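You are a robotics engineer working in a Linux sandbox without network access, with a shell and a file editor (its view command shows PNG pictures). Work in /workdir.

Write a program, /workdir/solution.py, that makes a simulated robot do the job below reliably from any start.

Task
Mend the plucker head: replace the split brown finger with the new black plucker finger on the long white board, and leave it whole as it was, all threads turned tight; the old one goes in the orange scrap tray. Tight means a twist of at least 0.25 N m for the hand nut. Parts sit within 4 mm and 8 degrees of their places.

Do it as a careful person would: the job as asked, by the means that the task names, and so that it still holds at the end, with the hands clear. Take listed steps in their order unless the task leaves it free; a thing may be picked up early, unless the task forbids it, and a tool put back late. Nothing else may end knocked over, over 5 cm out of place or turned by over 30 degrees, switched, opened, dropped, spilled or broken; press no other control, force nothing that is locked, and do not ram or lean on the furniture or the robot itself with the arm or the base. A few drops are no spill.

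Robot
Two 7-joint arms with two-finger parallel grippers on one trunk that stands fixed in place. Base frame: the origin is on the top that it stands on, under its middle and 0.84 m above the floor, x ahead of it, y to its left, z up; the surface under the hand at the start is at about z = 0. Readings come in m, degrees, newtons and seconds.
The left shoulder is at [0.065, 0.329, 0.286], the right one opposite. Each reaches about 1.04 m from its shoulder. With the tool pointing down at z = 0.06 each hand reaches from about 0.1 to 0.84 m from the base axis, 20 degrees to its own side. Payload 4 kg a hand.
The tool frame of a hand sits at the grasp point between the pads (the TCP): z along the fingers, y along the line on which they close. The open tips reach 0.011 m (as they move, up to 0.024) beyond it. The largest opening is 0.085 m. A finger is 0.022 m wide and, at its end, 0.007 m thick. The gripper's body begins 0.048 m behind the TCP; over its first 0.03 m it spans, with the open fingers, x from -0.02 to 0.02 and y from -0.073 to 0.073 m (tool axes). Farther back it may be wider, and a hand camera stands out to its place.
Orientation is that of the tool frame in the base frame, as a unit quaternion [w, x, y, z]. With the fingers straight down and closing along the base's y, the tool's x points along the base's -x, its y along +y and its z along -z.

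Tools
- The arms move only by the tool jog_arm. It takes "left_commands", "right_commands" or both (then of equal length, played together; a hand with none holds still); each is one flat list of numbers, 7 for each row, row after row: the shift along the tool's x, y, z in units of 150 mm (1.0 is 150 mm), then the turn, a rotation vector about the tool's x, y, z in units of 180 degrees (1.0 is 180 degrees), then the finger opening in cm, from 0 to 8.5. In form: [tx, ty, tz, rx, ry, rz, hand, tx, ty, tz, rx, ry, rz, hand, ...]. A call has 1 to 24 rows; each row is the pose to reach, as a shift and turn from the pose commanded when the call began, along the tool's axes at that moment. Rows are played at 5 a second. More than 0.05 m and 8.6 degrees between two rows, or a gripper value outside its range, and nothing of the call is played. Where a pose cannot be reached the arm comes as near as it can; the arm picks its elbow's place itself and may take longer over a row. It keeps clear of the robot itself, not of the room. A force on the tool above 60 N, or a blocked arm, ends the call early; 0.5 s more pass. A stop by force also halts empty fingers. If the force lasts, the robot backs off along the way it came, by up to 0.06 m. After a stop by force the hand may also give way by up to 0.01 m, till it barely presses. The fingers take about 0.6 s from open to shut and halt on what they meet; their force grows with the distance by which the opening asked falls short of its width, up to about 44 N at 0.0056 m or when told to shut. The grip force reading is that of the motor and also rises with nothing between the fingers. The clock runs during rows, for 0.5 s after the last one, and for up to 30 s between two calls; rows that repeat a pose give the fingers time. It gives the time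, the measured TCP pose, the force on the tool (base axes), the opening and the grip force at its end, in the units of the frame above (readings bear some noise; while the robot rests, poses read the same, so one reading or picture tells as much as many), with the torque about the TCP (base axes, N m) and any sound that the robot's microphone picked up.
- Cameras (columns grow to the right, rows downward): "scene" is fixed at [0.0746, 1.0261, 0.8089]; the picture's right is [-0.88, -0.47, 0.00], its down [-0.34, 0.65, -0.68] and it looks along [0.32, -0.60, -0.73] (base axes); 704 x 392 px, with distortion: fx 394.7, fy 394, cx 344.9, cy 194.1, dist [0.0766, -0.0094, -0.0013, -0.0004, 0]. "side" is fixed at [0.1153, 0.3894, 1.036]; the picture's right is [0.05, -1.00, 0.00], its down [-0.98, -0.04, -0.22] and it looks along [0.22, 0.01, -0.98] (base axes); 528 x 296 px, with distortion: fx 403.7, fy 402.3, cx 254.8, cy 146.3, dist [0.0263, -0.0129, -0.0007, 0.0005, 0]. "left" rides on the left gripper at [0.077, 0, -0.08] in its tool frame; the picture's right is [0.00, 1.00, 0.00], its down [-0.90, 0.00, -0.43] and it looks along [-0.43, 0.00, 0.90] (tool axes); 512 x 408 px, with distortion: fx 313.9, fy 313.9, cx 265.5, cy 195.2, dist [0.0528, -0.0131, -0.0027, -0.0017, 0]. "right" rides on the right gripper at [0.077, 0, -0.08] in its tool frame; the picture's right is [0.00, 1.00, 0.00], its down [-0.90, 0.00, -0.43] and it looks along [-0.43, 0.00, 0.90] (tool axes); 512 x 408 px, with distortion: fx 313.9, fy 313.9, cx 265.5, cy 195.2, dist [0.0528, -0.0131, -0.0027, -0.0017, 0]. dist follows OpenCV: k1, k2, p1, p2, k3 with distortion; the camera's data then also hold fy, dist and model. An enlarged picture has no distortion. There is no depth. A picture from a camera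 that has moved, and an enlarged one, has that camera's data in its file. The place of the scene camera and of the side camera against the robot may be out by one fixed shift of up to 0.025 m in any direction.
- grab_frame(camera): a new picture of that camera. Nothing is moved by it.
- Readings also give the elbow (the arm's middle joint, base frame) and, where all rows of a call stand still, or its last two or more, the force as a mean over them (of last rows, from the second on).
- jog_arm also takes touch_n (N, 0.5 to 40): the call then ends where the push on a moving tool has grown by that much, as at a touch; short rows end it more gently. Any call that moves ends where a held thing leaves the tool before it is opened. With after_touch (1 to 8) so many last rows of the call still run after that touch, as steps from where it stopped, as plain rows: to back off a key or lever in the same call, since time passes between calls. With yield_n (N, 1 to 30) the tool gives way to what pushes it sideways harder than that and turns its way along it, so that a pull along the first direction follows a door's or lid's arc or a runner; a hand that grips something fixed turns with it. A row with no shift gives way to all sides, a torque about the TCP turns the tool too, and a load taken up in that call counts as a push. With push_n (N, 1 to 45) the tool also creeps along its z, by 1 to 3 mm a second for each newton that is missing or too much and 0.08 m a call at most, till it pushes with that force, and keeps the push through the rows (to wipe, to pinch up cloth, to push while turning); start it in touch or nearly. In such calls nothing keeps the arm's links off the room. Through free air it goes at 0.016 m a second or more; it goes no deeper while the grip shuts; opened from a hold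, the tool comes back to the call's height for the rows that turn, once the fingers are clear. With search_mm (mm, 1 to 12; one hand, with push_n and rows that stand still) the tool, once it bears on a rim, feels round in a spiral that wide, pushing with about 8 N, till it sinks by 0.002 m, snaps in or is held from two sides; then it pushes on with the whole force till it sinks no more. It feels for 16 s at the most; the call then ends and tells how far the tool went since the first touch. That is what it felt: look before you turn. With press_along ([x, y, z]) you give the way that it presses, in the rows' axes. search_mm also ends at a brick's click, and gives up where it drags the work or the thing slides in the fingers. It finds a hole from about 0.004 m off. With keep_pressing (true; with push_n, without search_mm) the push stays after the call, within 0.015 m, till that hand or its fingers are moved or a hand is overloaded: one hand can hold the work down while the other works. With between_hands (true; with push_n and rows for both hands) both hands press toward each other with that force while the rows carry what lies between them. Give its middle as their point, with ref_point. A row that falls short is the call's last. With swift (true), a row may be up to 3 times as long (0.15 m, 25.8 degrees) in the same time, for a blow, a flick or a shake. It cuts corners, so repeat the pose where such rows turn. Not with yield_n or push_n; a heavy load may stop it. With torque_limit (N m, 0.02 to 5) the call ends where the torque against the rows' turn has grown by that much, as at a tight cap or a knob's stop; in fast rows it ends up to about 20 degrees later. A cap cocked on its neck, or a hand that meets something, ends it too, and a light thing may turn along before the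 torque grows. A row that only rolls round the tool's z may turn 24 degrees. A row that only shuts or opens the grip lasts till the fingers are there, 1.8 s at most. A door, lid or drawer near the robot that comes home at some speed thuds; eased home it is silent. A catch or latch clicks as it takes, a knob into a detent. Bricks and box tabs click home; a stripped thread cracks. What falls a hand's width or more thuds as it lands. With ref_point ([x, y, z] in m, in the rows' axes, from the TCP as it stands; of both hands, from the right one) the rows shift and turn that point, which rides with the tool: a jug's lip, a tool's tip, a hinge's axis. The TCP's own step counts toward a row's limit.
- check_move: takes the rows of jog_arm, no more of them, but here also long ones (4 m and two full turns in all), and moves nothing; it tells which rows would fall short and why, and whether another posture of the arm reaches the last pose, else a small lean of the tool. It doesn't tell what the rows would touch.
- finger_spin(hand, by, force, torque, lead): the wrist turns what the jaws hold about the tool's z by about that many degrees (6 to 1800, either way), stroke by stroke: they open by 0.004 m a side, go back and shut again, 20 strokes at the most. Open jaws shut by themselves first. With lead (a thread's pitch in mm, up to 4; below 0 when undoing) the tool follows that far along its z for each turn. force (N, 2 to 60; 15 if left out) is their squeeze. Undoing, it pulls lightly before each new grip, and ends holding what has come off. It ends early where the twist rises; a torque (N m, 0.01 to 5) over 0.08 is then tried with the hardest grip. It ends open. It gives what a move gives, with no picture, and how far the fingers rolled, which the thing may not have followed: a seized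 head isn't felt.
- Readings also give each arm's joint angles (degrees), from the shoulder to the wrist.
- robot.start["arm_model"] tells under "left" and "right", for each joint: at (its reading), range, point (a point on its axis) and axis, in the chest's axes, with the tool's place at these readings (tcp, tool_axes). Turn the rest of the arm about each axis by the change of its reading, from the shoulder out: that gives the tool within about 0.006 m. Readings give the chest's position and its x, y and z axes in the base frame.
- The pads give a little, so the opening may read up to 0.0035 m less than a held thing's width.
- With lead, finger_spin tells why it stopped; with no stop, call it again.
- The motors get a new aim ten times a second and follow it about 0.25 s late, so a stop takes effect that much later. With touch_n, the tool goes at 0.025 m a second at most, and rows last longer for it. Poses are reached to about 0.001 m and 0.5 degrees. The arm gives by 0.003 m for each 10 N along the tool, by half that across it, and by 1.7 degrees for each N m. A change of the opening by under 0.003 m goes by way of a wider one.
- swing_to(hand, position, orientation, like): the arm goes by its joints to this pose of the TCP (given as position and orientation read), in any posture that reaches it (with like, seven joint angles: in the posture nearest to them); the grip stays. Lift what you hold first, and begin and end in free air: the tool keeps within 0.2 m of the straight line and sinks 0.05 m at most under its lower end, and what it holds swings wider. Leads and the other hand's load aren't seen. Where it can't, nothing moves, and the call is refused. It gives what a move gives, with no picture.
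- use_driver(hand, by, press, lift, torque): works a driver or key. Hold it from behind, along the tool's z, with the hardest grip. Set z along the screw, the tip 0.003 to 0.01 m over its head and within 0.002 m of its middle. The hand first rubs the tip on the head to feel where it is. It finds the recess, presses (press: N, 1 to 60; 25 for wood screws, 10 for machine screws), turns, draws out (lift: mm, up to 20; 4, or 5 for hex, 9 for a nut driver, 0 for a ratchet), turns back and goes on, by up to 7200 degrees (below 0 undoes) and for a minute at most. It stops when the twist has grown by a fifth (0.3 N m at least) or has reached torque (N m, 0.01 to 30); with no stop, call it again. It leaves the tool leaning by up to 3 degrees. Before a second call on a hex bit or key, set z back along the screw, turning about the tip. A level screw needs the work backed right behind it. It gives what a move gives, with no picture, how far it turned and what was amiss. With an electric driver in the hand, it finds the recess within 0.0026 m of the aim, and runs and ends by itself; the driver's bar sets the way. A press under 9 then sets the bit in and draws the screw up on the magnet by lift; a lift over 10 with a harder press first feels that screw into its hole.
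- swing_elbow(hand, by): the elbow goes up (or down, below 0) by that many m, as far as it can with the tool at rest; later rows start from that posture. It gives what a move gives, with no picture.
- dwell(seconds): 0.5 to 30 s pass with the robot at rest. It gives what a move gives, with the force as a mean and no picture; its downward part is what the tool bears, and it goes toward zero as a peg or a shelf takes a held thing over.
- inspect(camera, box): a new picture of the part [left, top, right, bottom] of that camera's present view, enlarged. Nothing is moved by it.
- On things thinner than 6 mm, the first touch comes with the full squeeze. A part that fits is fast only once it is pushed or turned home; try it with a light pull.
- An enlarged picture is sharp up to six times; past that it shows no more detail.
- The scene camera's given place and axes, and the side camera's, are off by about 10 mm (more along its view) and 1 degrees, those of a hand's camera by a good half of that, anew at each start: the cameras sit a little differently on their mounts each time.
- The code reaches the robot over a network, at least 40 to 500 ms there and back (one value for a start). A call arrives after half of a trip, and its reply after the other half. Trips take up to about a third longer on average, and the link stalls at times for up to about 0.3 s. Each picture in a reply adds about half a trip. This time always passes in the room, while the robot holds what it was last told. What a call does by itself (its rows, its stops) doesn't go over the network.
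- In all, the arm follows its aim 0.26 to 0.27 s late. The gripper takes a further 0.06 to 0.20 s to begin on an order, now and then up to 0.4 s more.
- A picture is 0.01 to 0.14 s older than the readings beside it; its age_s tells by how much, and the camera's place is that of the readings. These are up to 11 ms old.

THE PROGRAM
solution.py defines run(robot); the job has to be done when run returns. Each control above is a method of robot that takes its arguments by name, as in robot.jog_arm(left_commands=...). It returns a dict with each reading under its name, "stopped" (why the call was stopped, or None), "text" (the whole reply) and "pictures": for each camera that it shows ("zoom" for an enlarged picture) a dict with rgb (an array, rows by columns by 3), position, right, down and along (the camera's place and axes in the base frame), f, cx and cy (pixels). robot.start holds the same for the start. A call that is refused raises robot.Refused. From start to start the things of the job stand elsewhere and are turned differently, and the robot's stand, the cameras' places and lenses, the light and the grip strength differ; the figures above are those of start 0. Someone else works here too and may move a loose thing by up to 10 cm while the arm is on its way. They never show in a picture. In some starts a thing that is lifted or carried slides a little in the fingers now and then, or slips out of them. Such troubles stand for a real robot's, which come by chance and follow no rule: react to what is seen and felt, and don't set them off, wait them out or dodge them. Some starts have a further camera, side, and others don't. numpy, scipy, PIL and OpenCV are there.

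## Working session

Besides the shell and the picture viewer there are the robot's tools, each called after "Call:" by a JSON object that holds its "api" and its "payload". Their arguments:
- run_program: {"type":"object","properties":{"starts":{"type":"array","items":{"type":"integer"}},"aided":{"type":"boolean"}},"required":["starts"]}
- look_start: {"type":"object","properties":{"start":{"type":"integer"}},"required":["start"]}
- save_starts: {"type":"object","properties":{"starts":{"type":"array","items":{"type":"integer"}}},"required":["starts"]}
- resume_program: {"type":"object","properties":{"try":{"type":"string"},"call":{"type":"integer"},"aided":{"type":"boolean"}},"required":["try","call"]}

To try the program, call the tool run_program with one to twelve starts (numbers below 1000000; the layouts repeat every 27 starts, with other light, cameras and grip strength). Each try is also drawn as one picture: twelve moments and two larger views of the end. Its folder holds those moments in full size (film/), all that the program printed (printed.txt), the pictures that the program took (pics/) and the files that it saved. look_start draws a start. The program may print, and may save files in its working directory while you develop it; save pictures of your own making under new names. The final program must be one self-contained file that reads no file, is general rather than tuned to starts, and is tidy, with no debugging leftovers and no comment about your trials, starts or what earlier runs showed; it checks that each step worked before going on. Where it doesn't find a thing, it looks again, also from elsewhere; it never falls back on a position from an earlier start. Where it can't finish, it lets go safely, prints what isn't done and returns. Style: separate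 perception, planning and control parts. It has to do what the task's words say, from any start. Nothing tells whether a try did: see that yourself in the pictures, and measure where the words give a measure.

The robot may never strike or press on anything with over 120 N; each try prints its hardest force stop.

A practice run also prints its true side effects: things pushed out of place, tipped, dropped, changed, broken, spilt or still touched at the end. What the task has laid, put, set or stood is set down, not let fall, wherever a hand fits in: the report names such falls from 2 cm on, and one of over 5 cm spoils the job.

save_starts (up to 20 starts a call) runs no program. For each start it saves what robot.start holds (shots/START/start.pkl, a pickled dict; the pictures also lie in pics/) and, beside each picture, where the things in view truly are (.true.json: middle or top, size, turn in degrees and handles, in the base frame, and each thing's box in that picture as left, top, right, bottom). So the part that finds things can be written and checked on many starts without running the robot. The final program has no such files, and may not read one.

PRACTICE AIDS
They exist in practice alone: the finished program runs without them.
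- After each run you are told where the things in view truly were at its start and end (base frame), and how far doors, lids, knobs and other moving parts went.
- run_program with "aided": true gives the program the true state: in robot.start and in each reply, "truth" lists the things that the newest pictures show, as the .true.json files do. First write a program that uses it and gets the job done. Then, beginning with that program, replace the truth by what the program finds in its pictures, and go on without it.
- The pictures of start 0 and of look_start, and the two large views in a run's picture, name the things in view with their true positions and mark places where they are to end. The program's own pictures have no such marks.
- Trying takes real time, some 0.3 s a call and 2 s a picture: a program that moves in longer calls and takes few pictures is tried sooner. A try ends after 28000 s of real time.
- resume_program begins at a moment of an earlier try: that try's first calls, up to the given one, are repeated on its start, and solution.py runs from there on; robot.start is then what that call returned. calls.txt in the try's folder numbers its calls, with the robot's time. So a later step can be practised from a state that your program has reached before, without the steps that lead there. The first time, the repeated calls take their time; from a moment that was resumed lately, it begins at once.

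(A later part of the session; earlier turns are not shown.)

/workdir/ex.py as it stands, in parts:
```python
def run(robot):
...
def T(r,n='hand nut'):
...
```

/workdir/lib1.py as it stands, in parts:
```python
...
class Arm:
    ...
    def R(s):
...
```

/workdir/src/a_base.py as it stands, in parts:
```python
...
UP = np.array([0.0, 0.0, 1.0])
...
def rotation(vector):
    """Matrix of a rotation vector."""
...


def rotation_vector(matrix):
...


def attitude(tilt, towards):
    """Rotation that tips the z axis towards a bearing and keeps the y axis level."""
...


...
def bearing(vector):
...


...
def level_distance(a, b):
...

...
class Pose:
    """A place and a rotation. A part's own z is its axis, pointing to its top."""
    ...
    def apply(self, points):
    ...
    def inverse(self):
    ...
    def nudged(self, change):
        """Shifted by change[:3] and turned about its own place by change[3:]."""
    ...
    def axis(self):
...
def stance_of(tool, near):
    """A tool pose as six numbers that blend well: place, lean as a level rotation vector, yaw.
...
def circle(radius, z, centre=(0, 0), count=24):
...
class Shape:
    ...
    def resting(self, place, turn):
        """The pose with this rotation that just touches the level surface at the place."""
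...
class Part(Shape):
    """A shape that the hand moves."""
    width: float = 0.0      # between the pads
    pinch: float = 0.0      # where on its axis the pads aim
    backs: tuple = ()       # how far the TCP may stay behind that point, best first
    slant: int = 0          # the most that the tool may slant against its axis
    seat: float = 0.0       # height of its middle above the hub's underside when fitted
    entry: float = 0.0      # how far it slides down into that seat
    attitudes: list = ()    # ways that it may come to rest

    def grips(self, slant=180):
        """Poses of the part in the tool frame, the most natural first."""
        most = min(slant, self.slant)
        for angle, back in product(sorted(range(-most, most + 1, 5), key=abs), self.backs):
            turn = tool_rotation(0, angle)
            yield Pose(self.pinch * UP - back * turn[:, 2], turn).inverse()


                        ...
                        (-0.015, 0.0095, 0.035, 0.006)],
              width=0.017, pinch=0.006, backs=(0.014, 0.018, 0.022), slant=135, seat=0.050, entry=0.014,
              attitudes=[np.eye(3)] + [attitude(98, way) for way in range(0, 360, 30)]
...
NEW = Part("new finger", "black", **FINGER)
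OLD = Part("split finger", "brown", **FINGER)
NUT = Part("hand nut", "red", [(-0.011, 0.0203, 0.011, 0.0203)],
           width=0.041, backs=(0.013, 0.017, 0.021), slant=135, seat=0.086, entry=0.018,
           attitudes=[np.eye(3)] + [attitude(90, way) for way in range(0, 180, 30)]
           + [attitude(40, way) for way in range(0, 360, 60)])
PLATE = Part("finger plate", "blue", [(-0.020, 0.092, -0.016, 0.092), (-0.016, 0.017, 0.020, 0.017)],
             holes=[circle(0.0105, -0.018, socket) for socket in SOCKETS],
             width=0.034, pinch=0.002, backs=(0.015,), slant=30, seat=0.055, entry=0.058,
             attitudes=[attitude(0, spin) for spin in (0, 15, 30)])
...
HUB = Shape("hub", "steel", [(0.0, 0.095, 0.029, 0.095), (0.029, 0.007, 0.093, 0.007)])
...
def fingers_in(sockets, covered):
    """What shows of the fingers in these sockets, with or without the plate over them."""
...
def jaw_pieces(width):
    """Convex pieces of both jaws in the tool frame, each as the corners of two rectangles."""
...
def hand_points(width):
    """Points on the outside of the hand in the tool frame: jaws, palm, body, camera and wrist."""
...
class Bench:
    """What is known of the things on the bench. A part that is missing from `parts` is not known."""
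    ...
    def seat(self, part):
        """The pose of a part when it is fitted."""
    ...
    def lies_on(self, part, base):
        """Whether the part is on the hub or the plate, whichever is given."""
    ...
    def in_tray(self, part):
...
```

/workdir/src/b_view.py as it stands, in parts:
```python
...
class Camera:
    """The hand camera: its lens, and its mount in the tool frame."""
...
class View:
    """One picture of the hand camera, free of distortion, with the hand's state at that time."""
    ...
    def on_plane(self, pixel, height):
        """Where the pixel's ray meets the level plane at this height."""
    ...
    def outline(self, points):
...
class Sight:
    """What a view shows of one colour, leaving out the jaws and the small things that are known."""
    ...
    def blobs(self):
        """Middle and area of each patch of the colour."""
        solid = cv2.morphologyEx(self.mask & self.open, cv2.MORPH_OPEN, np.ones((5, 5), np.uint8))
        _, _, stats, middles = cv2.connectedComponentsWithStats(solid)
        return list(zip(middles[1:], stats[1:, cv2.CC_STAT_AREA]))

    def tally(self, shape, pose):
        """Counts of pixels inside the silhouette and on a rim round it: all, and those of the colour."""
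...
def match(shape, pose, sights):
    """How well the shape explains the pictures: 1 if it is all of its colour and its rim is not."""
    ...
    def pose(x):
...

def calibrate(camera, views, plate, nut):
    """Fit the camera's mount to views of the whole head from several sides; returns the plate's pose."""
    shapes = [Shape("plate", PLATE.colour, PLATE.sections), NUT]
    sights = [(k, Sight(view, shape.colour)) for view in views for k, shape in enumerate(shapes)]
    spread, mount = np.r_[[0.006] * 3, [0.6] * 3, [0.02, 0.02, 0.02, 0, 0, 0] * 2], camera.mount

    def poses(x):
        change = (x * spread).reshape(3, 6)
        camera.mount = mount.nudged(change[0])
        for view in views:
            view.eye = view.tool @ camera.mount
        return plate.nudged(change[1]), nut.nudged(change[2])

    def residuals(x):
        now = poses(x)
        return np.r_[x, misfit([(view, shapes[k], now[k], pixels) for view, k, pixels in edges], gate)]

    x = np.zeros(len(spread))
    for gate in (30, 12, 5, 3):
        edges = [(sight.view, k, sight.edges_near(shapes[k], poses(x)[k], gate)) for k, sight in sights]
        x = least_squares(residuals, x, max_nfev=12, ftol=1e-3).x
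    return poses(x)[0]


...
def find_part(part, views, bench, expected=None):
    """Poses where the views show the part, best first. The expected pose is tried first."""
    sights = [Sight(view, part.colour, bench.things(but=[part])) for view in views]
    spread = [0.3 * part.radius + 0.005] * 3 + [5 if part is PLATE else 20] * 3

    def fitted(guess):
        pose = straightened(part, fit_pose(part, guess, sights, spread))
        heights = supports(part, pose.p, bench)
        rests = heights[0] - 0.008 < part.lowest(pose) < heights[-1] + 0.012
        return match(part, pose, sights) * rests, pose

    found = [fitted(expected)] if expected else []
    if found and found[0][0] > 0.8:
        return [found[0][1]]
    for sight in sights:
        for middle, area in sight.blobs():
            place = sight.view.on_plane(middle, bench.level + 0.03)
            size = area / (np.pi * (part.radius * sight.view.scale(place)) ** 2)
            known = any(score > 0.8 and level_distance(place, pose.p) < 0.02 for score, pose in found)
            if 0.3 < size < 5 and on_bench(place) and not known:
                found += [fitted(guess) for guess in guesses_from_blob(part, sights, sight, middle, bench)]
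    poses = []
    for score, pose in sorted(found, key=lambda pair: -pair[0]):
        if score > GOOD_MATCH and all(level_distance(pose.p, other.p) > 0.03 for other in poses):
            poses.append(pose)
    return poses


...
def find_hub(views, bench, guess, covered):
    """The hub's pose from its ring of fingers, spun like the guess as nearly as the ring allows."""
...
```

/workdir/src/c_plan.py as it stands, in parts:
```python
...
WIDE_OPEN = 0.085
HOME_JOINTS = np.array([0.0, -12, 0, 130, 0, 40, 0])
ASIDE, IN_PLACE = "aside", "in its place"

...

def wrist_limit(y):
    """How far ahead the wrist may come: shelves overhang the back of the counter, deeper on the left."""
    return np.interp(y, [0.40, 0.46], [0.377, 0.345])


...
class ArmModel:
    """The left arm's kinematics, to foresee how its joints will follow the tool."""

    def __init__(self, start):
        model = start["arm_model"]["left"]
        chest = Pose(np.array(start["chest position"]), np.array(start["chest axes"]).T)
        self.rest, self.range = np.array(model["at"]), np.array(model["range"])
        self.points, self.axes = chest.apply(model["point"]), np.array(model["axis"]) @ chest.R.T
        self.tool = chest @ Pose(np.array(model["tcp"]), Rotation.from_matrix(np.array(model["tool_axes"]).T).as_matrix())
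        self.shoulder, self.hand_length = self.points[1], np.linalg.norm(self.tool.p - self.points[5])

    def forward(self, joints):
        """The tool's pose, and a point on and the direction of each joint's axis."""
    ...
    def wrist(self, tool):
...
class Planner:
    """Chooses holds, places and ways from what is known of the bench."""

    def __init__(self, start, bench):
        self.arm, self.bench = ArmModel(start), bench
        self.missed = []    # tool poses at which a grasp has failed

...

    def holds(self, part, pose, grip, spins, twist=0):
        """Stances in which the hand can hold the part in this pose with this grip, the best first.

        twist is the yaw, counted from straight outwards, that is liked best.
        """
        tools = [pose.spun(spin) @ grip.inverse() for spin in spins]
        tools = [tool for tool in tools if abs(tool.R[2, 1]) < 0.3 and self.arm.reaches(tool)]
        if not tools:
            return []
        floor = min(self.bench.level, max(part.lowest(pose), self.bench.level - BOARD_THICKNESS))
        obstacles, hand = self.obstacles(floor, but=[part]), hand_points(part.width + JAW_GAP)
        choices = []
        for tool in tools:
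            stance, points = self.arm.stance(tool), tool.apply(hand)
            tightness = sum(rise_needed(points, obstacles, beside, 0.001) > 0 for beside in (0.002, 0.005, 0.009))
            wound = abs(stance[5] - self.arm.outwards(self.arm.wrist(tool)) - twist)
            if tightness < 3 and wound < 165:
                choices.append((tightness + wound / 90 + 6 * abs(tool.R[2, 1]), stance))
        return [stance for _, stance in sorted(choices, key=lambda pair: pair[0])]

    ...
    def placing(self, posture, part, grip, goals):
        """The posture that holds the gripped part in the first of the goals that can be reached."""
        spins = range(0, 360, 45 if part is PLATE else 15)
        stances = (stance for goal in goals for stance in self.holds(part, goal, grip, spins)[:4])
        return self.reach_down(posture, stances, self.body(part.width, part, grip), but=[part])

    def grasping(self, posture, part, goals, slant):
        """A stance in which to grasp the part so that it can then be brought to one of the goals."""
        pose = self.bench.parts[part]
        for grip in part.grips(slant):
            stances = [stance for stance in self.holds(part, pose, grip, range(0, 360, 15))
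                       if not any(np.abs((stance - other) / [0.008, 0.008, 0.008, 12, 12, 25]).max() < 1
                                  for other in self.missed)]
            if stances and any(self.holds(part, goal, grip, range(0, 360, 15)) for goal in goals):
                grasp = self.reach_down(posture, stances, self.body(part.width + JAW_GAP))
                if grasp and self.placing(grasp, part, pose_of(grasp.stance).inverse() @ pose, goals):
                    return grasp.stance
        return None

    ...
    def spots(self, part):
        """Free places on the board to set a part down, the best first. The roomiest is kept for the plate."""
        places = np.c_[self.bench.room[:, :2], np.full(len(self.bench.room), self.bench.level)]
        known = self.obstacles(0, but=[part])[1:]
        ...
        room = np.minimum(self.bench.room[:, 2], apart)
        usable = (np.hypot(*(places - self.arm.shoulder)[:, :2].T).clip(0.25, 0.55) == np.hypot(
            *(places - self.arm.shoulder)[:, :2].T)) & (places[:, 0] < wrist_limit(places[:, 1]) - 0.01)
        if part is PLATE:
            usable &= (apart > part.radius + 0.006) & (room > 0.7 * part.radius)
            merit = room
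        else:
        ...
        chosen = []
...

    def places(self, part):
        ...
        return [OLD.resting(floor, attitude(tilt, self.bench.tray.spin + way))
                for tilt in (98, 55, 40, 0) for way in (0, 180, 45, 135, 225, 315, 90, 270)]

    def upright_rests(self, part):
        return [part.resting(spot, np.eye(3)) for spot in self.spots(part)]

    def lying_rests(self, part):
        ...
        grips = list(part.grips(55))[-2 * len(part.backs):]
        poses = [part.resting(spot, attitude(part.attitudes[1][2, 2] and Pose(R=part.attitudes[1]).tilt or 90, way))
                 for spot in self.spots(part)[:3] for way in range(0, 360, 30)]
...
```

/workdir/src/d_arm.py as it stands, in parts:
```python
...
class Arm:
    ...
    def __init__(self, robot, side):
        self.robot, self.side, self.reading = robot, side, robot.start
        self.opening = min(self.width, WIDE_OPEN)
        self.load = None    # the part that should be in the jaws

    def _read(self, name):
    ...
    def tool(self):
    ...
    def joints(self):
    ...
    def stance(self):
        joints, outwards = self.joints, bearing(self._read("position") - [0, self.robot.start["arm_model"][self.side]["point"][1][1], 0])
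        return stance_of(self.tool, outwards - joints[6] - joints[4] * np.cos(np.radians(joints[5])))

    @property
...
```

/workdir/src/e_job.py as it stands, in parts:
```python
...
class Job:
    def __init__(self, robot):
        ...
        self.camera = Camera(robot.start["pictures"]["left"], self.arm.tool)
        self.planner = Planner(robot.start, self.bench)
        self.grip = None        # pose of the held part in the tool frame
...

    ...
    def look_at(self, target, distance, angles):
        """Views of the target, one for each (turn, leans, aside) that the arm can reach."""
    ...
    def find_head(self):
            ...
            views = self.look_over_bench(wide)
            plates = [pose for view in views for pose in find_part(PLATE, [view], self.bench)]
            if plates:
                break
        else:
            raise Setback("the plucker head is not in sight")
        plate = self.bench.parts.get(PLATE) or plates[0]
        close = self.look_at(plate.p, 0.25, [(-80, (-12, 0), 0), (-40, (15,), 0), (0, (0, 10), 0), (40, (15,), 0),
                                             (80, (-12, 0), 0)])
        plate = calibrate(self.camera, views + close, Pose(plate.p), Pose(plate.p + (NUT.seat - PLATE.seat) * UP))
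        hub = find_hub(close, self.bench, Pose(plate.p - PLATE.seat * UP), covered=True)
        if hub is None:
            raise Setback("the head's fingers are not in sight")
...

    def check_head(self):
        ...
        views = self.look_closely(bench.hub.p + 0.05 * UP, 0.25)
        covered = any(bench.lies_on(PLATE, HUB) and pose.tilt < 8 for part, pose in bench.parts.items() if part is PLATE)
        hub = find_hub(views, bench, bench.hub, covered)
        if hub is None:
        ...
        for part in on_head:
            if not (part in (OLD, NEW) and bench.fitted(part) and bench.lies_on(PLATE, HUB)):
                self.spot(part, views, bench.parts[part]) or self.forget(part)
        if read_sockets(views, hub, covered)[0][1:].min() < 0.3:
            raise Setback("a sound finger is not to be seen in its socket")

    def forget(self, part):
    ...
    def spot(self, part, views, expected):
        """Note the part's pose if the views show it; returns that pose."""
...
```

View /workdir/tmp/a.png

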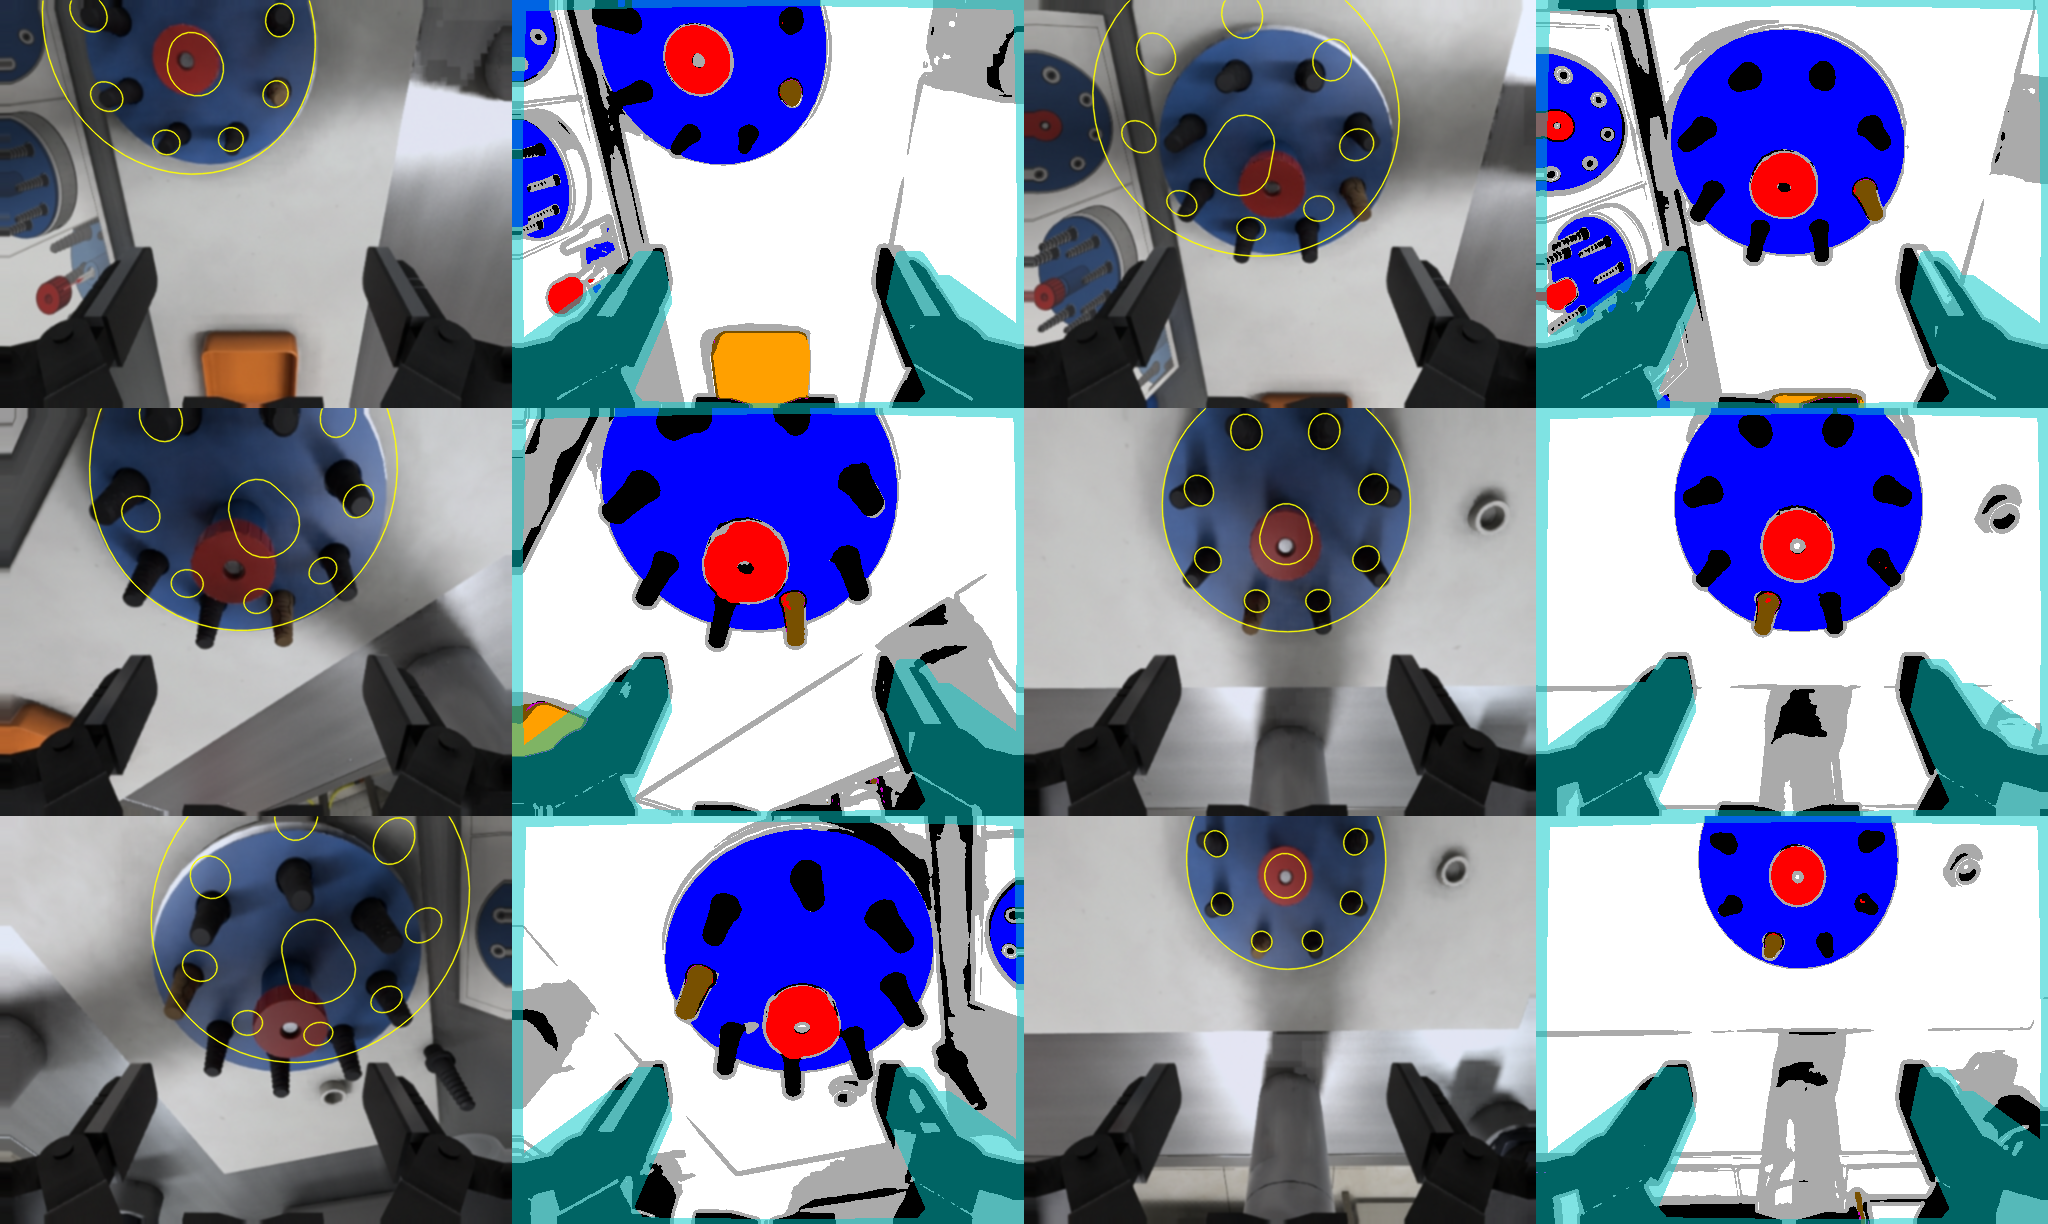

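```bash
cd /workdir; python3 - <<'E'
import re
def sub(f,a,b,n=1):
    s=open(f).read(); assert s.count(a)>=1,(f,a); open(f,'w').write(s.replace(a,b) if n==0 else s.replace(a,b,n))
B='src/b_view.py'
sub(B,'''        solid = cv2.morphologyEx(self.mask & self.open, cv2.MORPH_OPEN, np.ones((5, 5), np.uint8))
        _, _, stats, middles = cv2.connectedComponentsWithStats(solid)
        return list(zip(middles[1:], stats[1:, cv2.CC_STAT_AREA]))
''','''        solid = cv2.morphologyEx(self.mask & self.open, cv2.MORPH_OPEN, np.ones((5, 5), np.uint8))
        contours = cv2.findContours(solid, cv2.RETR_EXTERNAL, cv2.CHAIN_APPROX_SIMPLE)[0]
        moments = [cv2.moments(cv2.convexHull(contour)) for contour in contours]
        return [(np.array([m["m10"], m["m01"]]) / m["m00"], m["m00"]) for m in moments]
''')
sub(B,'''def calibrate(camera, views, plate, nut):
    """Fit the camera's mount to views of the whole head from several sides; returns the plate's pose."""
''','''def find_whole_head(views, level):
    """Roughly where the head stands on the board: a plate with a nut over it, both at their heights."""
    sights = {part: [Sight(view, part.colour) for view in views] for part in (PLATE, NUT)}
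    places = [np.r_[sight.view.on_plane(middle, level + PLATE.seat - 0.016)[:2], level]
              for sight in sights[PLATE] for middle, _ in sight.blobs()]
    scores = [min(match(part, Pose(place + part.seat * UP), sights[part]) for part in sights) for place in places]
    return places[np.argmax(scores)] if max(scores, default=0) > 0.25 else None


def calibrate(camera, views, head):
    """Fit the camera's mount to views of the whole head from several sides; returns the head's exact place."""
''')
sub(B,"return plate.nudged(change[1]), nut.nudged(change[2])","return [Pose(head + part.seat * UP).nudged(change[k]) for k, part in ((1, PLATE), (2, NUT))]")
sub(B,"    return poses(x)[0]\n","    return poses(x)[0].p - PLATE.seat * UP\n")
sub(B,"spread = [0.3 * part.radius + 0.005] * 3","spread = [0.01] * 3")
J='src/e_job.py'
sub(J,'''            plates = [pose for view in views for pose in find_part(PLATE, [view], self.bench)]
            if plates:
                break''','''            head = find_whole_head(views, self.bench.level)
            if head is not None:
                break''')
sub(J,'''        plate = self.bench.parts.get(PLATE) or plates[0]
        close = self.look_at(plate.p, 0.25, [(-80, (-12, 0), 0), (-40, (15,), 0), (0, (0, 10), 0), (40, (15,), 0),
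                                             (80, (-12, 0), 0)])
        plate = calibrate(self.camera, views + close, Pose(plate.p), Pose(plate.p + (NUT.seat - PLATE.seat) * UP))
        hub = find_hub(close, self.bench, Pose(plate.p - PLATE.seat * UP), covered=True)
''','''        angles = [(-80, (-12, 0), 0), (-40, (15,), 0), (0, (0, 10), 0), (40, (15,), 0), (80, (-12, 0), 0)]
        close = self.look_at(head + PLATE.seat * UP, 0.25, angles)
        head = calibrate(self.camera, views + close, head)
        hub = find_hub(close, self.bench, Pose(head), covered=True)
''')
sub(J,'''        covered = any(bench.lies_on(PLATE, HUB) and pose.tilt < 8 for part, pose in bench.parts.items() if part is PLATE)
''','''        covered = bench.lies_on(PLATE, HUB)
''')
sub(J,'''            if not (part in (OLD, NEW) and bench.fitted(part) and bench.lies_on(PLATE, HUB)):
                self.spot(part, views, bench.parts[part]) or self.forget(part)
''','''            hidden = covered and part in (OLD, NEW) and bench.fitted(part)
            if not hidden and not self.spot(part, views, bench.parts[part]):
                self.forget(part)
''')
P='src/c_plan.py'
sub(P,'''    def holds(self, part, pose, grip, spins, twist=0):
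        """Stances in which the hand can hold the part in this pose with this grip, the best first.

        twist is the yaw, counted from straight outwards, that is liked best.
        """
''','''    def holds(self, part, pose, grip, spins):
        """Stances in which the hand can hold the part in this pose with this grip, the best first."""
''')
sub(P," - twist)",")")
sub(P,'''        usable = (np.hypot(*(places - self.arm.shoulder)[:, :2].T).clip(0.25, 0.55) == np.hypot(
            *(places - self.arm.shoulder)[:, :2].T)) & (places[:, 0] < wrist_limit(places[:, 1]) - 0.01)
''','''        reach = np.linalg.norm((places - self.arm.shoulder)[:, :2], axis=1)
        usable = (reach > 0.25) & (reach < 0.55) & (places[:, 0] < wrist_limit(places[:, 1]) - 0.01)
''')
sub(P,"attitude(part.attitudes[1][2, 2] and Pose(R=part.attitudes[1]).tilt or 90, way)","attitude(part.lying, way)")
sub(P,"for tilt in (98, 55, 40, 0)","for tilt in (OLD.lying, 55, 40, 0)")
sub(P,'''        spins = range(0, 360, 45 if part is PLATE else 15)
        stances = (stance for goal in goals for stance in self.holds(part, goal, grip, spins)[:4])
''','''        stances = (stance for goal in goals for stance in self.holds(part, goal, grip, free_spins(part))[:4])
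''')
sub(P,"any(self.holds(part, goal, grip, range(0, 360, 15)) for goal in goals)","any(self.holds(part, goal, grip, SPINS) for goal in goals)")
sub(P,"self.holds(part, pose, grip, range(0, 360, 15))","self.holds(part, pose, grip, SPINS)")
sub(P,'''ASIDE, IN_PLACE''','''SPINS = range(0, 360, 15)
ASIDE, IN_PLACE''')
sub(P,'''def wrist_limit''','''def free_spins(part):
    """Turns about its own axis that make no difference to a part. The plate goes back as it was."""
    return (0,) if part is PLATE else SPINS


def wrist_limit''')
sub(P,"return [part.resting(spot, np.eye(3)) for spot in self.spots(part)]","return [part.resting(spot, attitude(0, self.bench.hub.spin)) for spot in self.spots(part)]")
A='src/a_base.py'
sub(A,'''    attitudes: list = ()    # ways that it may come to rest
''','''    lying: int = 0          # its tilt when it lies on its side
    attitudes: list = ()    # ways that it may come to rest
''')
sub(A,"seat=0.050, entry=0.014,","seat=0.050, entry=0.014, lying=98,")
sub(A,"seat=0.086, entry=0.018,","seat=0.086, entry=0.018, lying=90,")
D='src/d_arm.py'
sub(D,'''        joints, outwards = self.joints, bearing(self._read("position") - [0, self.robot.start["arm_model"][self.side]["point"][1][1], 0])
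        return stance_of(self.tool, outwards - joints[6] - joints[4] * np.cos(np.radians(joints[5])))
''','''        joints, outwards = self.joints, bearing(self.model.wrist(self.tool) - self.model.shoulder)
        return stance_of(self.tool, outwards - joints[6] - joints[4] * np.cos(np.radians(joints[5])))
''')
sub(D,'''        self.opening = min(self.width, WIDE_OPEN)
''','''        self.model = ArmModel(robot.start, side)
        self.opening = min(self.width, WIDE_OPEN)
''')
sub(P,'''    """The left arm's kinematics, to foresee how its joints will follow the tool."""

    def __init__(self, start):
        model = start["arm_model"]["left"]''','''    """An arm's kinematics, to foresee how its joints will follow the tool."""

    def __init__(self, start, side):
        model = start["arm_model"][side]''')
sub(P,'''    def __init__(self, start, bench):
        self.arm, self.bench = ArmModel(start), bench''','''    def __init__(self, arm, bench):
        self.arm, self.bench = arm, bench''')
sub(J,"Planner(robot.start, self.bench)","Planner(self.arm.model, self.bench)")
E
python3 - <<'E'
import pickle
d=pickle.load(open('/workdir/shots/0/start.pkl','rb'))
print({k:v for k,v in d.items() if k not in('pictures','text','truth')})
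E
grep -n "finger_spin\|hand 0\|pull\|turn" runs/013_start15/log.txt | cut -c1-420
```

```text
{'stopped': None, 't': 0.0, 'left_position': [0.3736, 0.3951, 0.3703], 'left_orientation': [0.001, 0.0, 1.0, 0.0], 'left_ft_force': [-0.5, 0.4, 0.7], 'left_moment': [0.02, 0.0, 0.0], 'left_gripper_width': 0.0852, 'left_finger_force': 0.0, 'left_joint angles': [97.5, -31.8, 70.3, 95.5, 29.9, 95.4, 152.8], 'left_elbow': [0.0994, 0.5416, 0.6479], 'right_position': [0.3693, 0.0716, 0.3426], 'right_orientation': [0.0, 0.0, 1.0, 0.0], 'right_ft_force': [1.1, 0.9, 0.7], 'right_moment': [0.04, -0.01, 0.02], 'right_gripper_width': 0.0854, 'right_finger_force': 0.0, 'right_joint angles': [56.3, 27.1, 7.3, 64.4, -3.3, 88.7, 130.2], 'right_elbow': [0.1702, -0.1733, 0.6604], 'chest position': [-0.0, 0.0001, 0.2856], 'chest axes': [[1.0, 0.0, 0.0], [0.0, 1.0, 0.0], [0.0, 0.0, 1.0]], 'arm_model': {'left': {'at': [97.53, -31.76, 70.35, 95.5, 29.89, 95.39, 152.76], 'range': [[-175.0, 175.0], [-126.0, 126.0], [-175.0, 175.0], [2.0, 145.0], [-175.0, 175.0], [-117.0, 117.0], [-175.0, 175.0]], 'point': [[0.06, 0.33, -0.1283], [0.0653, 0.3293, 0.0], [0.0862, 0.4382, 0.1789], [0.0979, 0.5432, 0.361], [0.2796, 0.4436, 0.3839], [0.3733, 0.3952, 0.3939], [0.3734, 0.3951, 0.2264]], 'axis': [[0.0, 0.0, -1.0], [0.9914, -0.1311, 0.0], [0.069, 0.5218, 0.8503], [0.4384, 0.7497, -0.4957], [0.8854, -0.4551, 0.0947], [0.4571, 0.8894, 0.0005], [0.001, 0.0001, -1.0]], 'slides': [False, False, False, False, False, False, False], 'tcp': [0.3736, 0.3951, 0.0844], 'tool_axes': [[-1.0, -0.0007, -0.001], [-0.0007, 1.0, 0.0001], [0.001, 0.0001, -1.0]]}, 'right': {'at': [56.3, 27.14, 7.26, 64.39, -3.3, 88.66, 130.24], 'range': [[-175.0, 175.0], [-126.0, 126.0], [-175.0, 175.0], [2.0, 145.0], [-175.0, 175.0], [-117.0, 117.0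], [-175.0, 175.0]], 'point': [[0.06, -0.33, -0.1283], [0.0645, -0.333, 0.0], [0.123, -0.2567, 0.1872], [0.1714, -0.1727, 0.3741], [0.3012, -0.0096, 0.3688], [0.3695, 0.0714, 0.3663], [0.3693, 0.0715, 0.1989]], 'axis': [[0.0, 0.0, 1.0], [-0.8319, 0.5549, 0.0], [-0.2531, -0.3795, -0.8899], [-0.7629, 0.644, -0.0576], [-0.6459, -0.7631, 0.0235], [-0.7633, 0.6461, -0.0001], [0.0, 0.0001, 1.0]], 'slides': [False, False, False, False, False, False, False], 'tcp': [0.3693, 0.0715, 0.0568], 'tool_axes': [[-1.0, 0.0, 0.0], [0.0, 1.0, -0.0001], [0.0, -0.0001, -1.0]]}}}
42:hand 0 {'push_n': 8, 'search_mm': 4} | t 383.9 p [0.3697, 0.33, 0.1225] e [0. 0. 0.] ea [-0.8 -0.5  0.3] F [ 0.2 -0.   7. ] M [0.1, -0.01, 0.05] w 0.042 gf 41.8 J [0, 17, 1, 126, -1, 36, 2]  
44:turn | t 386.9 p [0.3702, 0.3305, 0.1221] e [0. 0. 0.] ea [0. 0. 0.] F [0.8 4.4 5.9] M [0.22, -0.24, 0.04] w 0.042 gf 41.5 J [-17, 19, -21, 125, 11, 36, 78]  
46:turn | t 389.9 p [0.3705, 0.3298, 0.1215] e [0. 0. 0.] ea [0. 0. 0.] F [2.3 3.7 6.2] M [0.17, -0.01, 0.06] w 0.042 gf 41.5 J [-35, 25, -46, 125, 28, 40, 150]  
48:pull | t 391.1 p [0.3706, 0.3298, 0.1215] e [0. 0. 0.] ea [0. 0. 0.] F [-0.5 -0.7  0.5] M [-0.02, 0.0, 0.01] w 0.042 gf 41.7 J [-35, 25, -46, 125, 28, 40, 150] stopped in row 3 (left hand): the force on the tool changed  stopped in row 3 (left hand): the force on the tool changed by as much as was asked; the commanded pose now lies on the row's line, as far along as th
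50:finger_spin {'by': 1800, 'lead': 1.5, 'force': 20, 'torque': 0.4} | t 452.4 p [0.3699, 0.33, 0.1194] e [0. 0. 0.] ea [0. 0. 0.] F [ 0.2 -0.   0.1] M [-0.02, 0.03, -0.02] w 0.0617 gf 0.1 J [-52, 51, -85, 125, 59, 65, 175]  fingers rolled: 780.0 / strokes: 5
52:finger_spin {'by': 1800, 'lead': 1.5, 'force': 20, 'torque': 0.4} | t 512.6 p [0.3699, 0.3303, 0.1166] e [0. 0. 0.] ea [0. 0. 0.] F [ 0.3  0.1 -0.1] M [0.02, -0.01, 0.0] w 0.0617 gf 0.1 J [-52, 53, -86, 125, 60, 66, 175]  fingers rolled: 720.0 / strokes: 5
54:finger_spin {'by': 1800, 'lead': 1.5, 'force': 20, 'torque': 0.4} | t 566.5 p [0.3698, 0.3299, 0.114] e [0. 0. 0.] ea [0. 0. 0.] F [ 0.1 -0.1 -0. ] M [-0.01, -0.03, -0.02] w 0.0622 gf 0.1 J [-45, 34, -62, 125, 42, 46, 110] the twist at the wrist rose to the torque asked for fingers rolled: 500.0 / strokes: 5 / stopped: the twist at the wrist rose to the torque asked for
56:hand 0  | t 568.2 p [0.3698, 0.3299, 0.1138] e [ 0.   0.  -0.2] ea [-0.1 -0.   0.1] F [ 0.2 -0.1  0.2] M [0.04, -0.1, 0.11] w 0.0403 gf 42.2 J [-45, 34, -62, 125, 42, 46, 110]  
59:hand 0  | t 570.6 p [0.3699, 0.3298, 0.1134] e [ 0.2 -0.1 -0.2] ea [0.4 0.1 0. ] F [ 0.3 -0.2  0.4] M [-0.54, -0.38, 0.15] w 0.0403 gf 40.5 J [-45, 34, -63, 125, 43, 46, 111]  
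```

```bash
cd /workdir; cat > fake.py <<'E'
"""Kinematic stand-in for the robot, for logic tests. exec after dev.py."""
import copy
COL={'blue':(60,90,150),'red':(170,55,50),'black':(28,28,30),'brown':(95,70,45),'steel':(150,150,152),'finger':(28,28,30)}
def inside(shape,pose,pts,slack=0.0):
    q=pose.inverse().apply(pts); out=np.zeros(len(q),bool)
    for c in shape.copies:
        r=np.hypot(q[:,0]-c[0],q[:,1]-c[1])
        for z0,r0,z1,r1 in shape.sections:
            out|=(q[:,2]>z0+slack)&(q[:,2]<z1-slack)&(r<np.interp(q[:,2],[z0,z1],[r0,r1])-slack)
    r=np.hypot(q[:,0],q[:,1]); rs=np.min([np.hypot(q[:,0]-s[0],q[:,1]-s[1]) for s in SOCKETS],0)
    if shape is PLATE: out&=(rs>0.0115)&(r>0.009)
    if shape is NUT: out&=r>0.009
    if shape is HUB: out&=~((rs<0.0105)&(q[:,2]>0.0148))
    return out
def dense(shape):
    P=[]
    for c in shape.copies:
        for z0,r0,z1,r1 in shape.sections:
            for f in np.linspace(0,1,4): P.append(circle(r0+(r1-r0)*f,z0+(z1-z0)*f,c,12 if r0<0.05 else 32))
    return np.vstack(P)
class Fake:
    class Refused(Exception): pass
    def __init__(s,start=0,spare=None,hook=None,verbose=False):
        d=pickle.load(open(f'/workdir/shots/{start}/start.pkl','rb')); s.start=d; s.hook=hook; s.verbose=verbose
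        s.rng=np.random.default_rng(start)
        d['pictures']['left']['dist']=np.zeros(5)
        s.model=ArmModel(d,'left'); s.joints=np.array(d['left_joint angles']); s.tool=s.model.forward(s.joints)[0]
        w,x,y,z=d['left_orientation']; t0=Pose(np.array(d['left_position']),Rotation.from_quat([x,y,z,w]).as_matrix())
        s.cam=Camera(d['pictures']['left'],t0); s.cam.mount=s.cam.mount.nudged(np.r_[s.rng.normal(0,.003,3),s.rng.normal(0,.3,3)])
        s.w=0.085; s.t=0; s.right={k:v for k,v in d.items() if k.startswith('right')}
        s.world=Bench(hub=Pose(np.array([.37,.33,.014]),attitude(0,157.5)),tray=Pose(np.array([.34,.77,.014]),attitude(0,90)))
        s.world.parts={p:s.world.seat(p) for p in (OLD,PLATE,NUT)}; s.world.parts[NEW]=spare or Pose(np.array([.299,.186,.049]))
        s.held=None; s.grip=None; s.turns=6.0; s.warn=[]; s.pics=0; s.calls=0; s.ring=fingers_in(range(1,8),False)
        s.D={p:dense(p) for p in (OLD,NEW,NUT,PLATE,HUB,s.ring)}; s.last=None
    def note(s,m):
        if m not in s.warn: s.warn.append(m); print('   !!',round(s.t),m,s.tool.p)
    def ground(s,pts):
        h=np.where((pts[:,0]>.18)&(pts[:,0]<.48)&(pts[:,1]>.03)&(pts[:,1]<.91),.014,0.)
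        q=np.abs(s.world.tray.inverse().apply(pts)[:,:2])-TRAY_SIZE/2; m=q.max(1)
        return np.where(m<-0.004,.018,np.where(m<0,.048,h))
    def statics(s): return [(p,q) for p,q in s.world.parts.items() if p is not s.held]+[(HUB,s.world.hub),(s.ring,s.world.hub)]
    def contact(s,tool):
        hp=tool.apply(hand_points(s.w))
        if (hp[:,2]<s.ground(hp)).any(): return 'hand-ground'
        for p,q in s.statics():
            if inside(p,q,hp,0.0003).any(): return 'hand-'+p.name
        if s.held:
            pose=tool@s.grip; pts=pose.apply(s.D[s.held])
            if s.held is NUT and s.turns>0 and abs(pose.p[2]-s.world.parts[NUT].p[2])>0.0005: return 'thread'
            if s.held is NUT and s.turns<=0 and level_distance(pose.p,s.world.hub.p)<0.003 and 0.09<pose.p[2]<0.1088: return 'thread start'
            if (pts[:,2]<s.ground(pts)-0.0003).any(): return 'part-ground'
            for p,q in s.statics():
                if inside(p,q,pts,0.0004).any() or inside(s.held,pose,q.apply(s.D[p]),0.0004).any(): return 'part-'+p.name
        return None
    def reading(s,stopped=None):
        x,y,z,w=Rotation.from_matrix(s.tool.R).as_quat(); s.calls+=1
        return {**s.right,'t':s.t,'stopped':stopped,'left_position':s.tool.p.round(4).tolist(),'left_orientation':[w,x,y,z],'left_gripper_width':s.w,'left_joint angles':s.joints.tolist(),'left_ft_force':[0,0,0]}
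    def ik(s,goal):
        j=s.joints
        for _ in range(3):
            tool,points,axes=s.model.forward(j); sl=np.hstack([np.cross(axes,tool.p-points),axes])
            e=np.r_[goal.p-tool.p,cv2.Rodrigues(goal.R@tool.R.T)[0].ravel()]
            j=j+np.degrees(sl@np.linalg.solve(sl.T@sl+1e-4*np.eye(6),e))
            j=np.clip(j,*s.model.range.T)
        return j
    def set_jaws(s,w):
        if s.held and w>s.held.width+0.001:
            p=s.held; pose=s.world.parts[p]; s.held=None
            if p is NUT and s.turns>0: pass
            elif p in (NEW,OLD,PLATE) and s.world.fitted(p): s.world.parts[p]=s.world.seat(p)
            elif pose.tilt>10 and pose.tilt<170:
                pts=pose.p[None]; s.world.parts[p]=p.resting(np.r_[pose.p[:2],s.ground(pts)[0]],attitude(p.lying,bearing(pose.axis)))
                if abs(pose.tilt-p.lying)>10: print('   topples from',round(pose.tilt))
        if not s.held and w<s.w:
            for p,q in s.world.parts.items():
                g=s.tool.inverse()@q; c=g.apply(p.pinch*UP)
                if w<p.width<=s.w+1e-4 and abs(c[0])<0.012 and abs(c[1])<s.w/2-p.width/2+0.002 and -0.01<c[2]<0.028:
                    if abs(c[1])>0.003: s.note(f'grasp off by {c[1]:.4f}')
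                    g.p[1]=0; s.held,s.grip=p,g; break
        s.w=s.held.width if s.held else w
    def drop(s,pose):
        p=s.held; s.held=None; s.world.parts[p]=pose; s.w=0.0
        print('   -- dropped',p.name,pose.p,round(pose.tilt))
    def jog_arm(s,left_commands=None,right_commands=None,**o):
        if right_commands is not None:
            r=np.array(right_commands).reshape(-1,7)[-1]; s.right['right_position']=(np.array(s.right['right_position'])+np.diag([-1,1,-1])@r[:3]*.15).tolist(); return s.reading()
        rows=np.array(left_commands).reshape(-1,7); assert 1<=len(rows)<=24
        prev=np.zeros(7)
        for r in rows:
            if np.linalg.norm(r[:3]-prev[:3])*.15>0.05 or np.linalg.norm(rotation_vector(rotation(r[3:6]*180)@rotation(prev[3:6]*180).T))>8.6 or not 0<=r[6]<=8.5: raise s.Refused(f'row too long {r} {prev}')
            prev=r
        base=s.tool; prev=np.zeros(7); s.t+=0.7; s.set_jaws(rows[0,6]/100); before=s.contact(s.tool)
        for r in rows:
            s.t+=0.2; n=max(1,int(np.ceil(np.linalg.norm(r[:3]-prev[:3])*.15/(0.0006 if 'touch_n' in o else 0.012))))
            for f in np.linspace(0,1,n+1)[1:]:
                x=prev+(r-prev)*f; goal=base@Pose(x[:3]*.15,rotation(x[3:6]*180))
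                j=s.ik(goal); tool=s.model.forward(j)[0]; c=s.contact(tool)
                if c and c!=before and not ('push_n' in o):
                    if 'touch_n' in o:
                        if s.verbose: print('   touch',c,s.tool.p)
                        return s.reading('the force on the tool changed by as much as was asked')
                    s.note('hit '+c)
                if s.held is NUT and 'push_n' in o and level_distance(s.world.parts[NUT].p,s.world.hub.p)<0.003 and s.world.parts[NUT].tilt<8:
                    s.turns+=max(0,rotation_vector(s.tool.R.T@tool.R)[2])/360
                s.joints,s.tool=j,tool
                wr=s.model.wrist(tool)
                if wr[0]>(0.385 if wr[1]<0.5 else 0.356): s.note('shelf')
                if s.held and not (s.held is NUT and s.turns>0): s.world.parts[s.held]=s.tool@s.grip
                if s.hook and s.hook(s): return s.reading('the held thing left the tool')
            prev=r
        return s.reading()
    def swing_to(s,hand,position,orientation,like):
        s.joints=np.array(like); s.tool=s.model.forward(s.joints)[0]; s.t+=4
        if s.held: s.world.parts[s.held]=s.tool@s.grip
        return s.reading()
    def swing_elbow(s,hand,by): return s.reading()
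    def finger_spin(s,hand,by,lead,force,torque=None):
        if not s.held: s.set_jaws(0)
        if s.held is not NUT: s.w=0.02; return s.reading('the grip shut on nothing')
        s.t+=60; new=np.clip(s.turns+np.sign(by)*2.1,0,6); dz=-(new-s.turns)*.0015; s.turns=new
        for k in range(10):
            s.joints=s.ik(Pose(s.tool.p+UP*dz/10,rotation(UP*np.sign(by)*-0.1*(170-abs(s.joints[6])*0-np.sign(by)*s.joints[6]))@s.tool.R)); s.tool=s.model.forward(s.joints)[0]
        s.world.parts[NUT]=Pose(s.world.seat(NUT).p+UP*(6-new)*.0015,(s.tool@s.grip).R); s.grip=s.tool.inverse()@s.world.parts[NUT]
        if new==0: return s.reading('it has come off its thread and is still held')
        s.held=None; s.w=0.062
        return s.reading('the twist at the wrist rose to the torque asked for' if new==6 else None)
    def grab_frame(s,camera):
        s.pics+=1; s.t+=0.3
        v=View.__new__(View); v.camera=s.cam; v.eye=s.tool@s.cam.mount
        im=np.full((816,1024,3),110,np.uint8)
        def fill(pts,col,tgt=im):
            if (((pts-v.eye.p)@v.eye.R)[:,2]>0.012).all(): cv2.fillConvexPoly(tgt,np.round((v.outline(pts)*2+0.5)*8).astype(np.int32),col,cv2.LINE_8,3)
        for y in np.arange(.03,.90,.04): fill(np.array([(a,b,.014) for a in (.18,.48) for b in (y,y+.04)]),(200,200,200))
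        fill(s.world.tray.apply([(a*.082,b*.062,z) for a in(-1,1) for b in(-1,1) for z in (0,.034)]),(205,110,40))
        fill(circle(.012,.02,(.37,.17)),(120,120,120))
        fill(circle(.09,0,(.62,.3),48),COL['blue']); fill(circle(.02,0,(.62,.3)),COL['red'])
        items=[]
        for p,q in list(s.world.parts.items())+[(HUB,s.world.hub),(s.ring,s.world.hub)]:
            for c in p.copies:
                for z0,r0,z1,r1 in p.sections:
                    zs=np.linspace(z0,z1,max(2,int((z1-z0)/.004)+1)) if r0<.05 else [z0,z1]
                    for a,b in zip(zs[:-1],zs[1:]):
                        pts=q.apply(np.vstack([circle(np.interp(z,[z0,z1],[r0,r1]),z,c,48 if r0>.05 else 20) for z in (a,b)]))
                        items.append((pts[:,2].mean(),pts,COL[p.colour],[q.apply(h) for h in p.holes] if r0>.05 else []))
            if p is NUT:
                for e in (-1,1):
                    if e*q.axis@(v.eye.p-q.apply(e*.011*UP))>0: items.append((q.p[2]+.0112,q.apply(circle(.005 if e>0 else .009,e*.011)),(170,140,70),[]))
        for pc in jaw_pieces(s.w)[:2]: items.append((1,s.tool.apply(pc),(30,30,30),[]))
        for _,pts,col,holes in sorted(items,key=lambda i:i[0]):
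            if holes:
                m=np.zeros(im.shape[:2],np.uint8); fill(pts,1,m)
                for h in holes: fill(h,0,m)
                im[m>0]=col
            else: fill(pts,col)
        im=cv2.resize(im,(512,408),interpolation=cv2.INTER_AREA); s.last=im
        return {'pictures':{'left':{'rgb':im}}}
    def verdict(s):
        w=s.world; return dict(ok=bool(w.in_tray(OLD) and w.fitted(NEW) and w.fitted(PLATE) and w.fitted(NUT) and s.turns==6),t=round(s.t),calls=s.calls,pics=s.pics,warn=s.warn)
E
cat > tmp/f1.py <<'E'
exec(open('dev.py').read()); exec(open('fake.py').read())
MOST_STEPS=10
t=time.time(); r=Fake(0,verbose=True); run(r); print(r.verdict(),time.time()-t)
E
timeout 550 python3 tmp/f1.py
```

```text
Putting the hand nut aside.
   touch thread [0.37 0.33 0.11]
   touch thread [0.37 0.33 0.12]
   touch thread [0.37 0.33 0.12]
   touch part-ground [0.32 0.1  0.04]
Putting the finger plate aside.
   touch part-ground [0.32 0.55 0.05]
Putting the split finger in its place.
   touch part-ground [0.34 0.75 0.06]
   topples from 55
Putting the new finger in its place.
   touch part-hub [0.31 0.36 0.08]
Putting the finger plate in its place.
   touch part-new finger [0.37 0.33 0.09]
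Putting the hand nut in its place.
   touch thread start [0.37 0.33 0.12]
   touch thread [0.37 0.33 0.12]
The plucker head is mended.
{'ok': True, 't': 620, 'calls': 154, 'pics': 57, 'warn': []} 22.9508159160614
```

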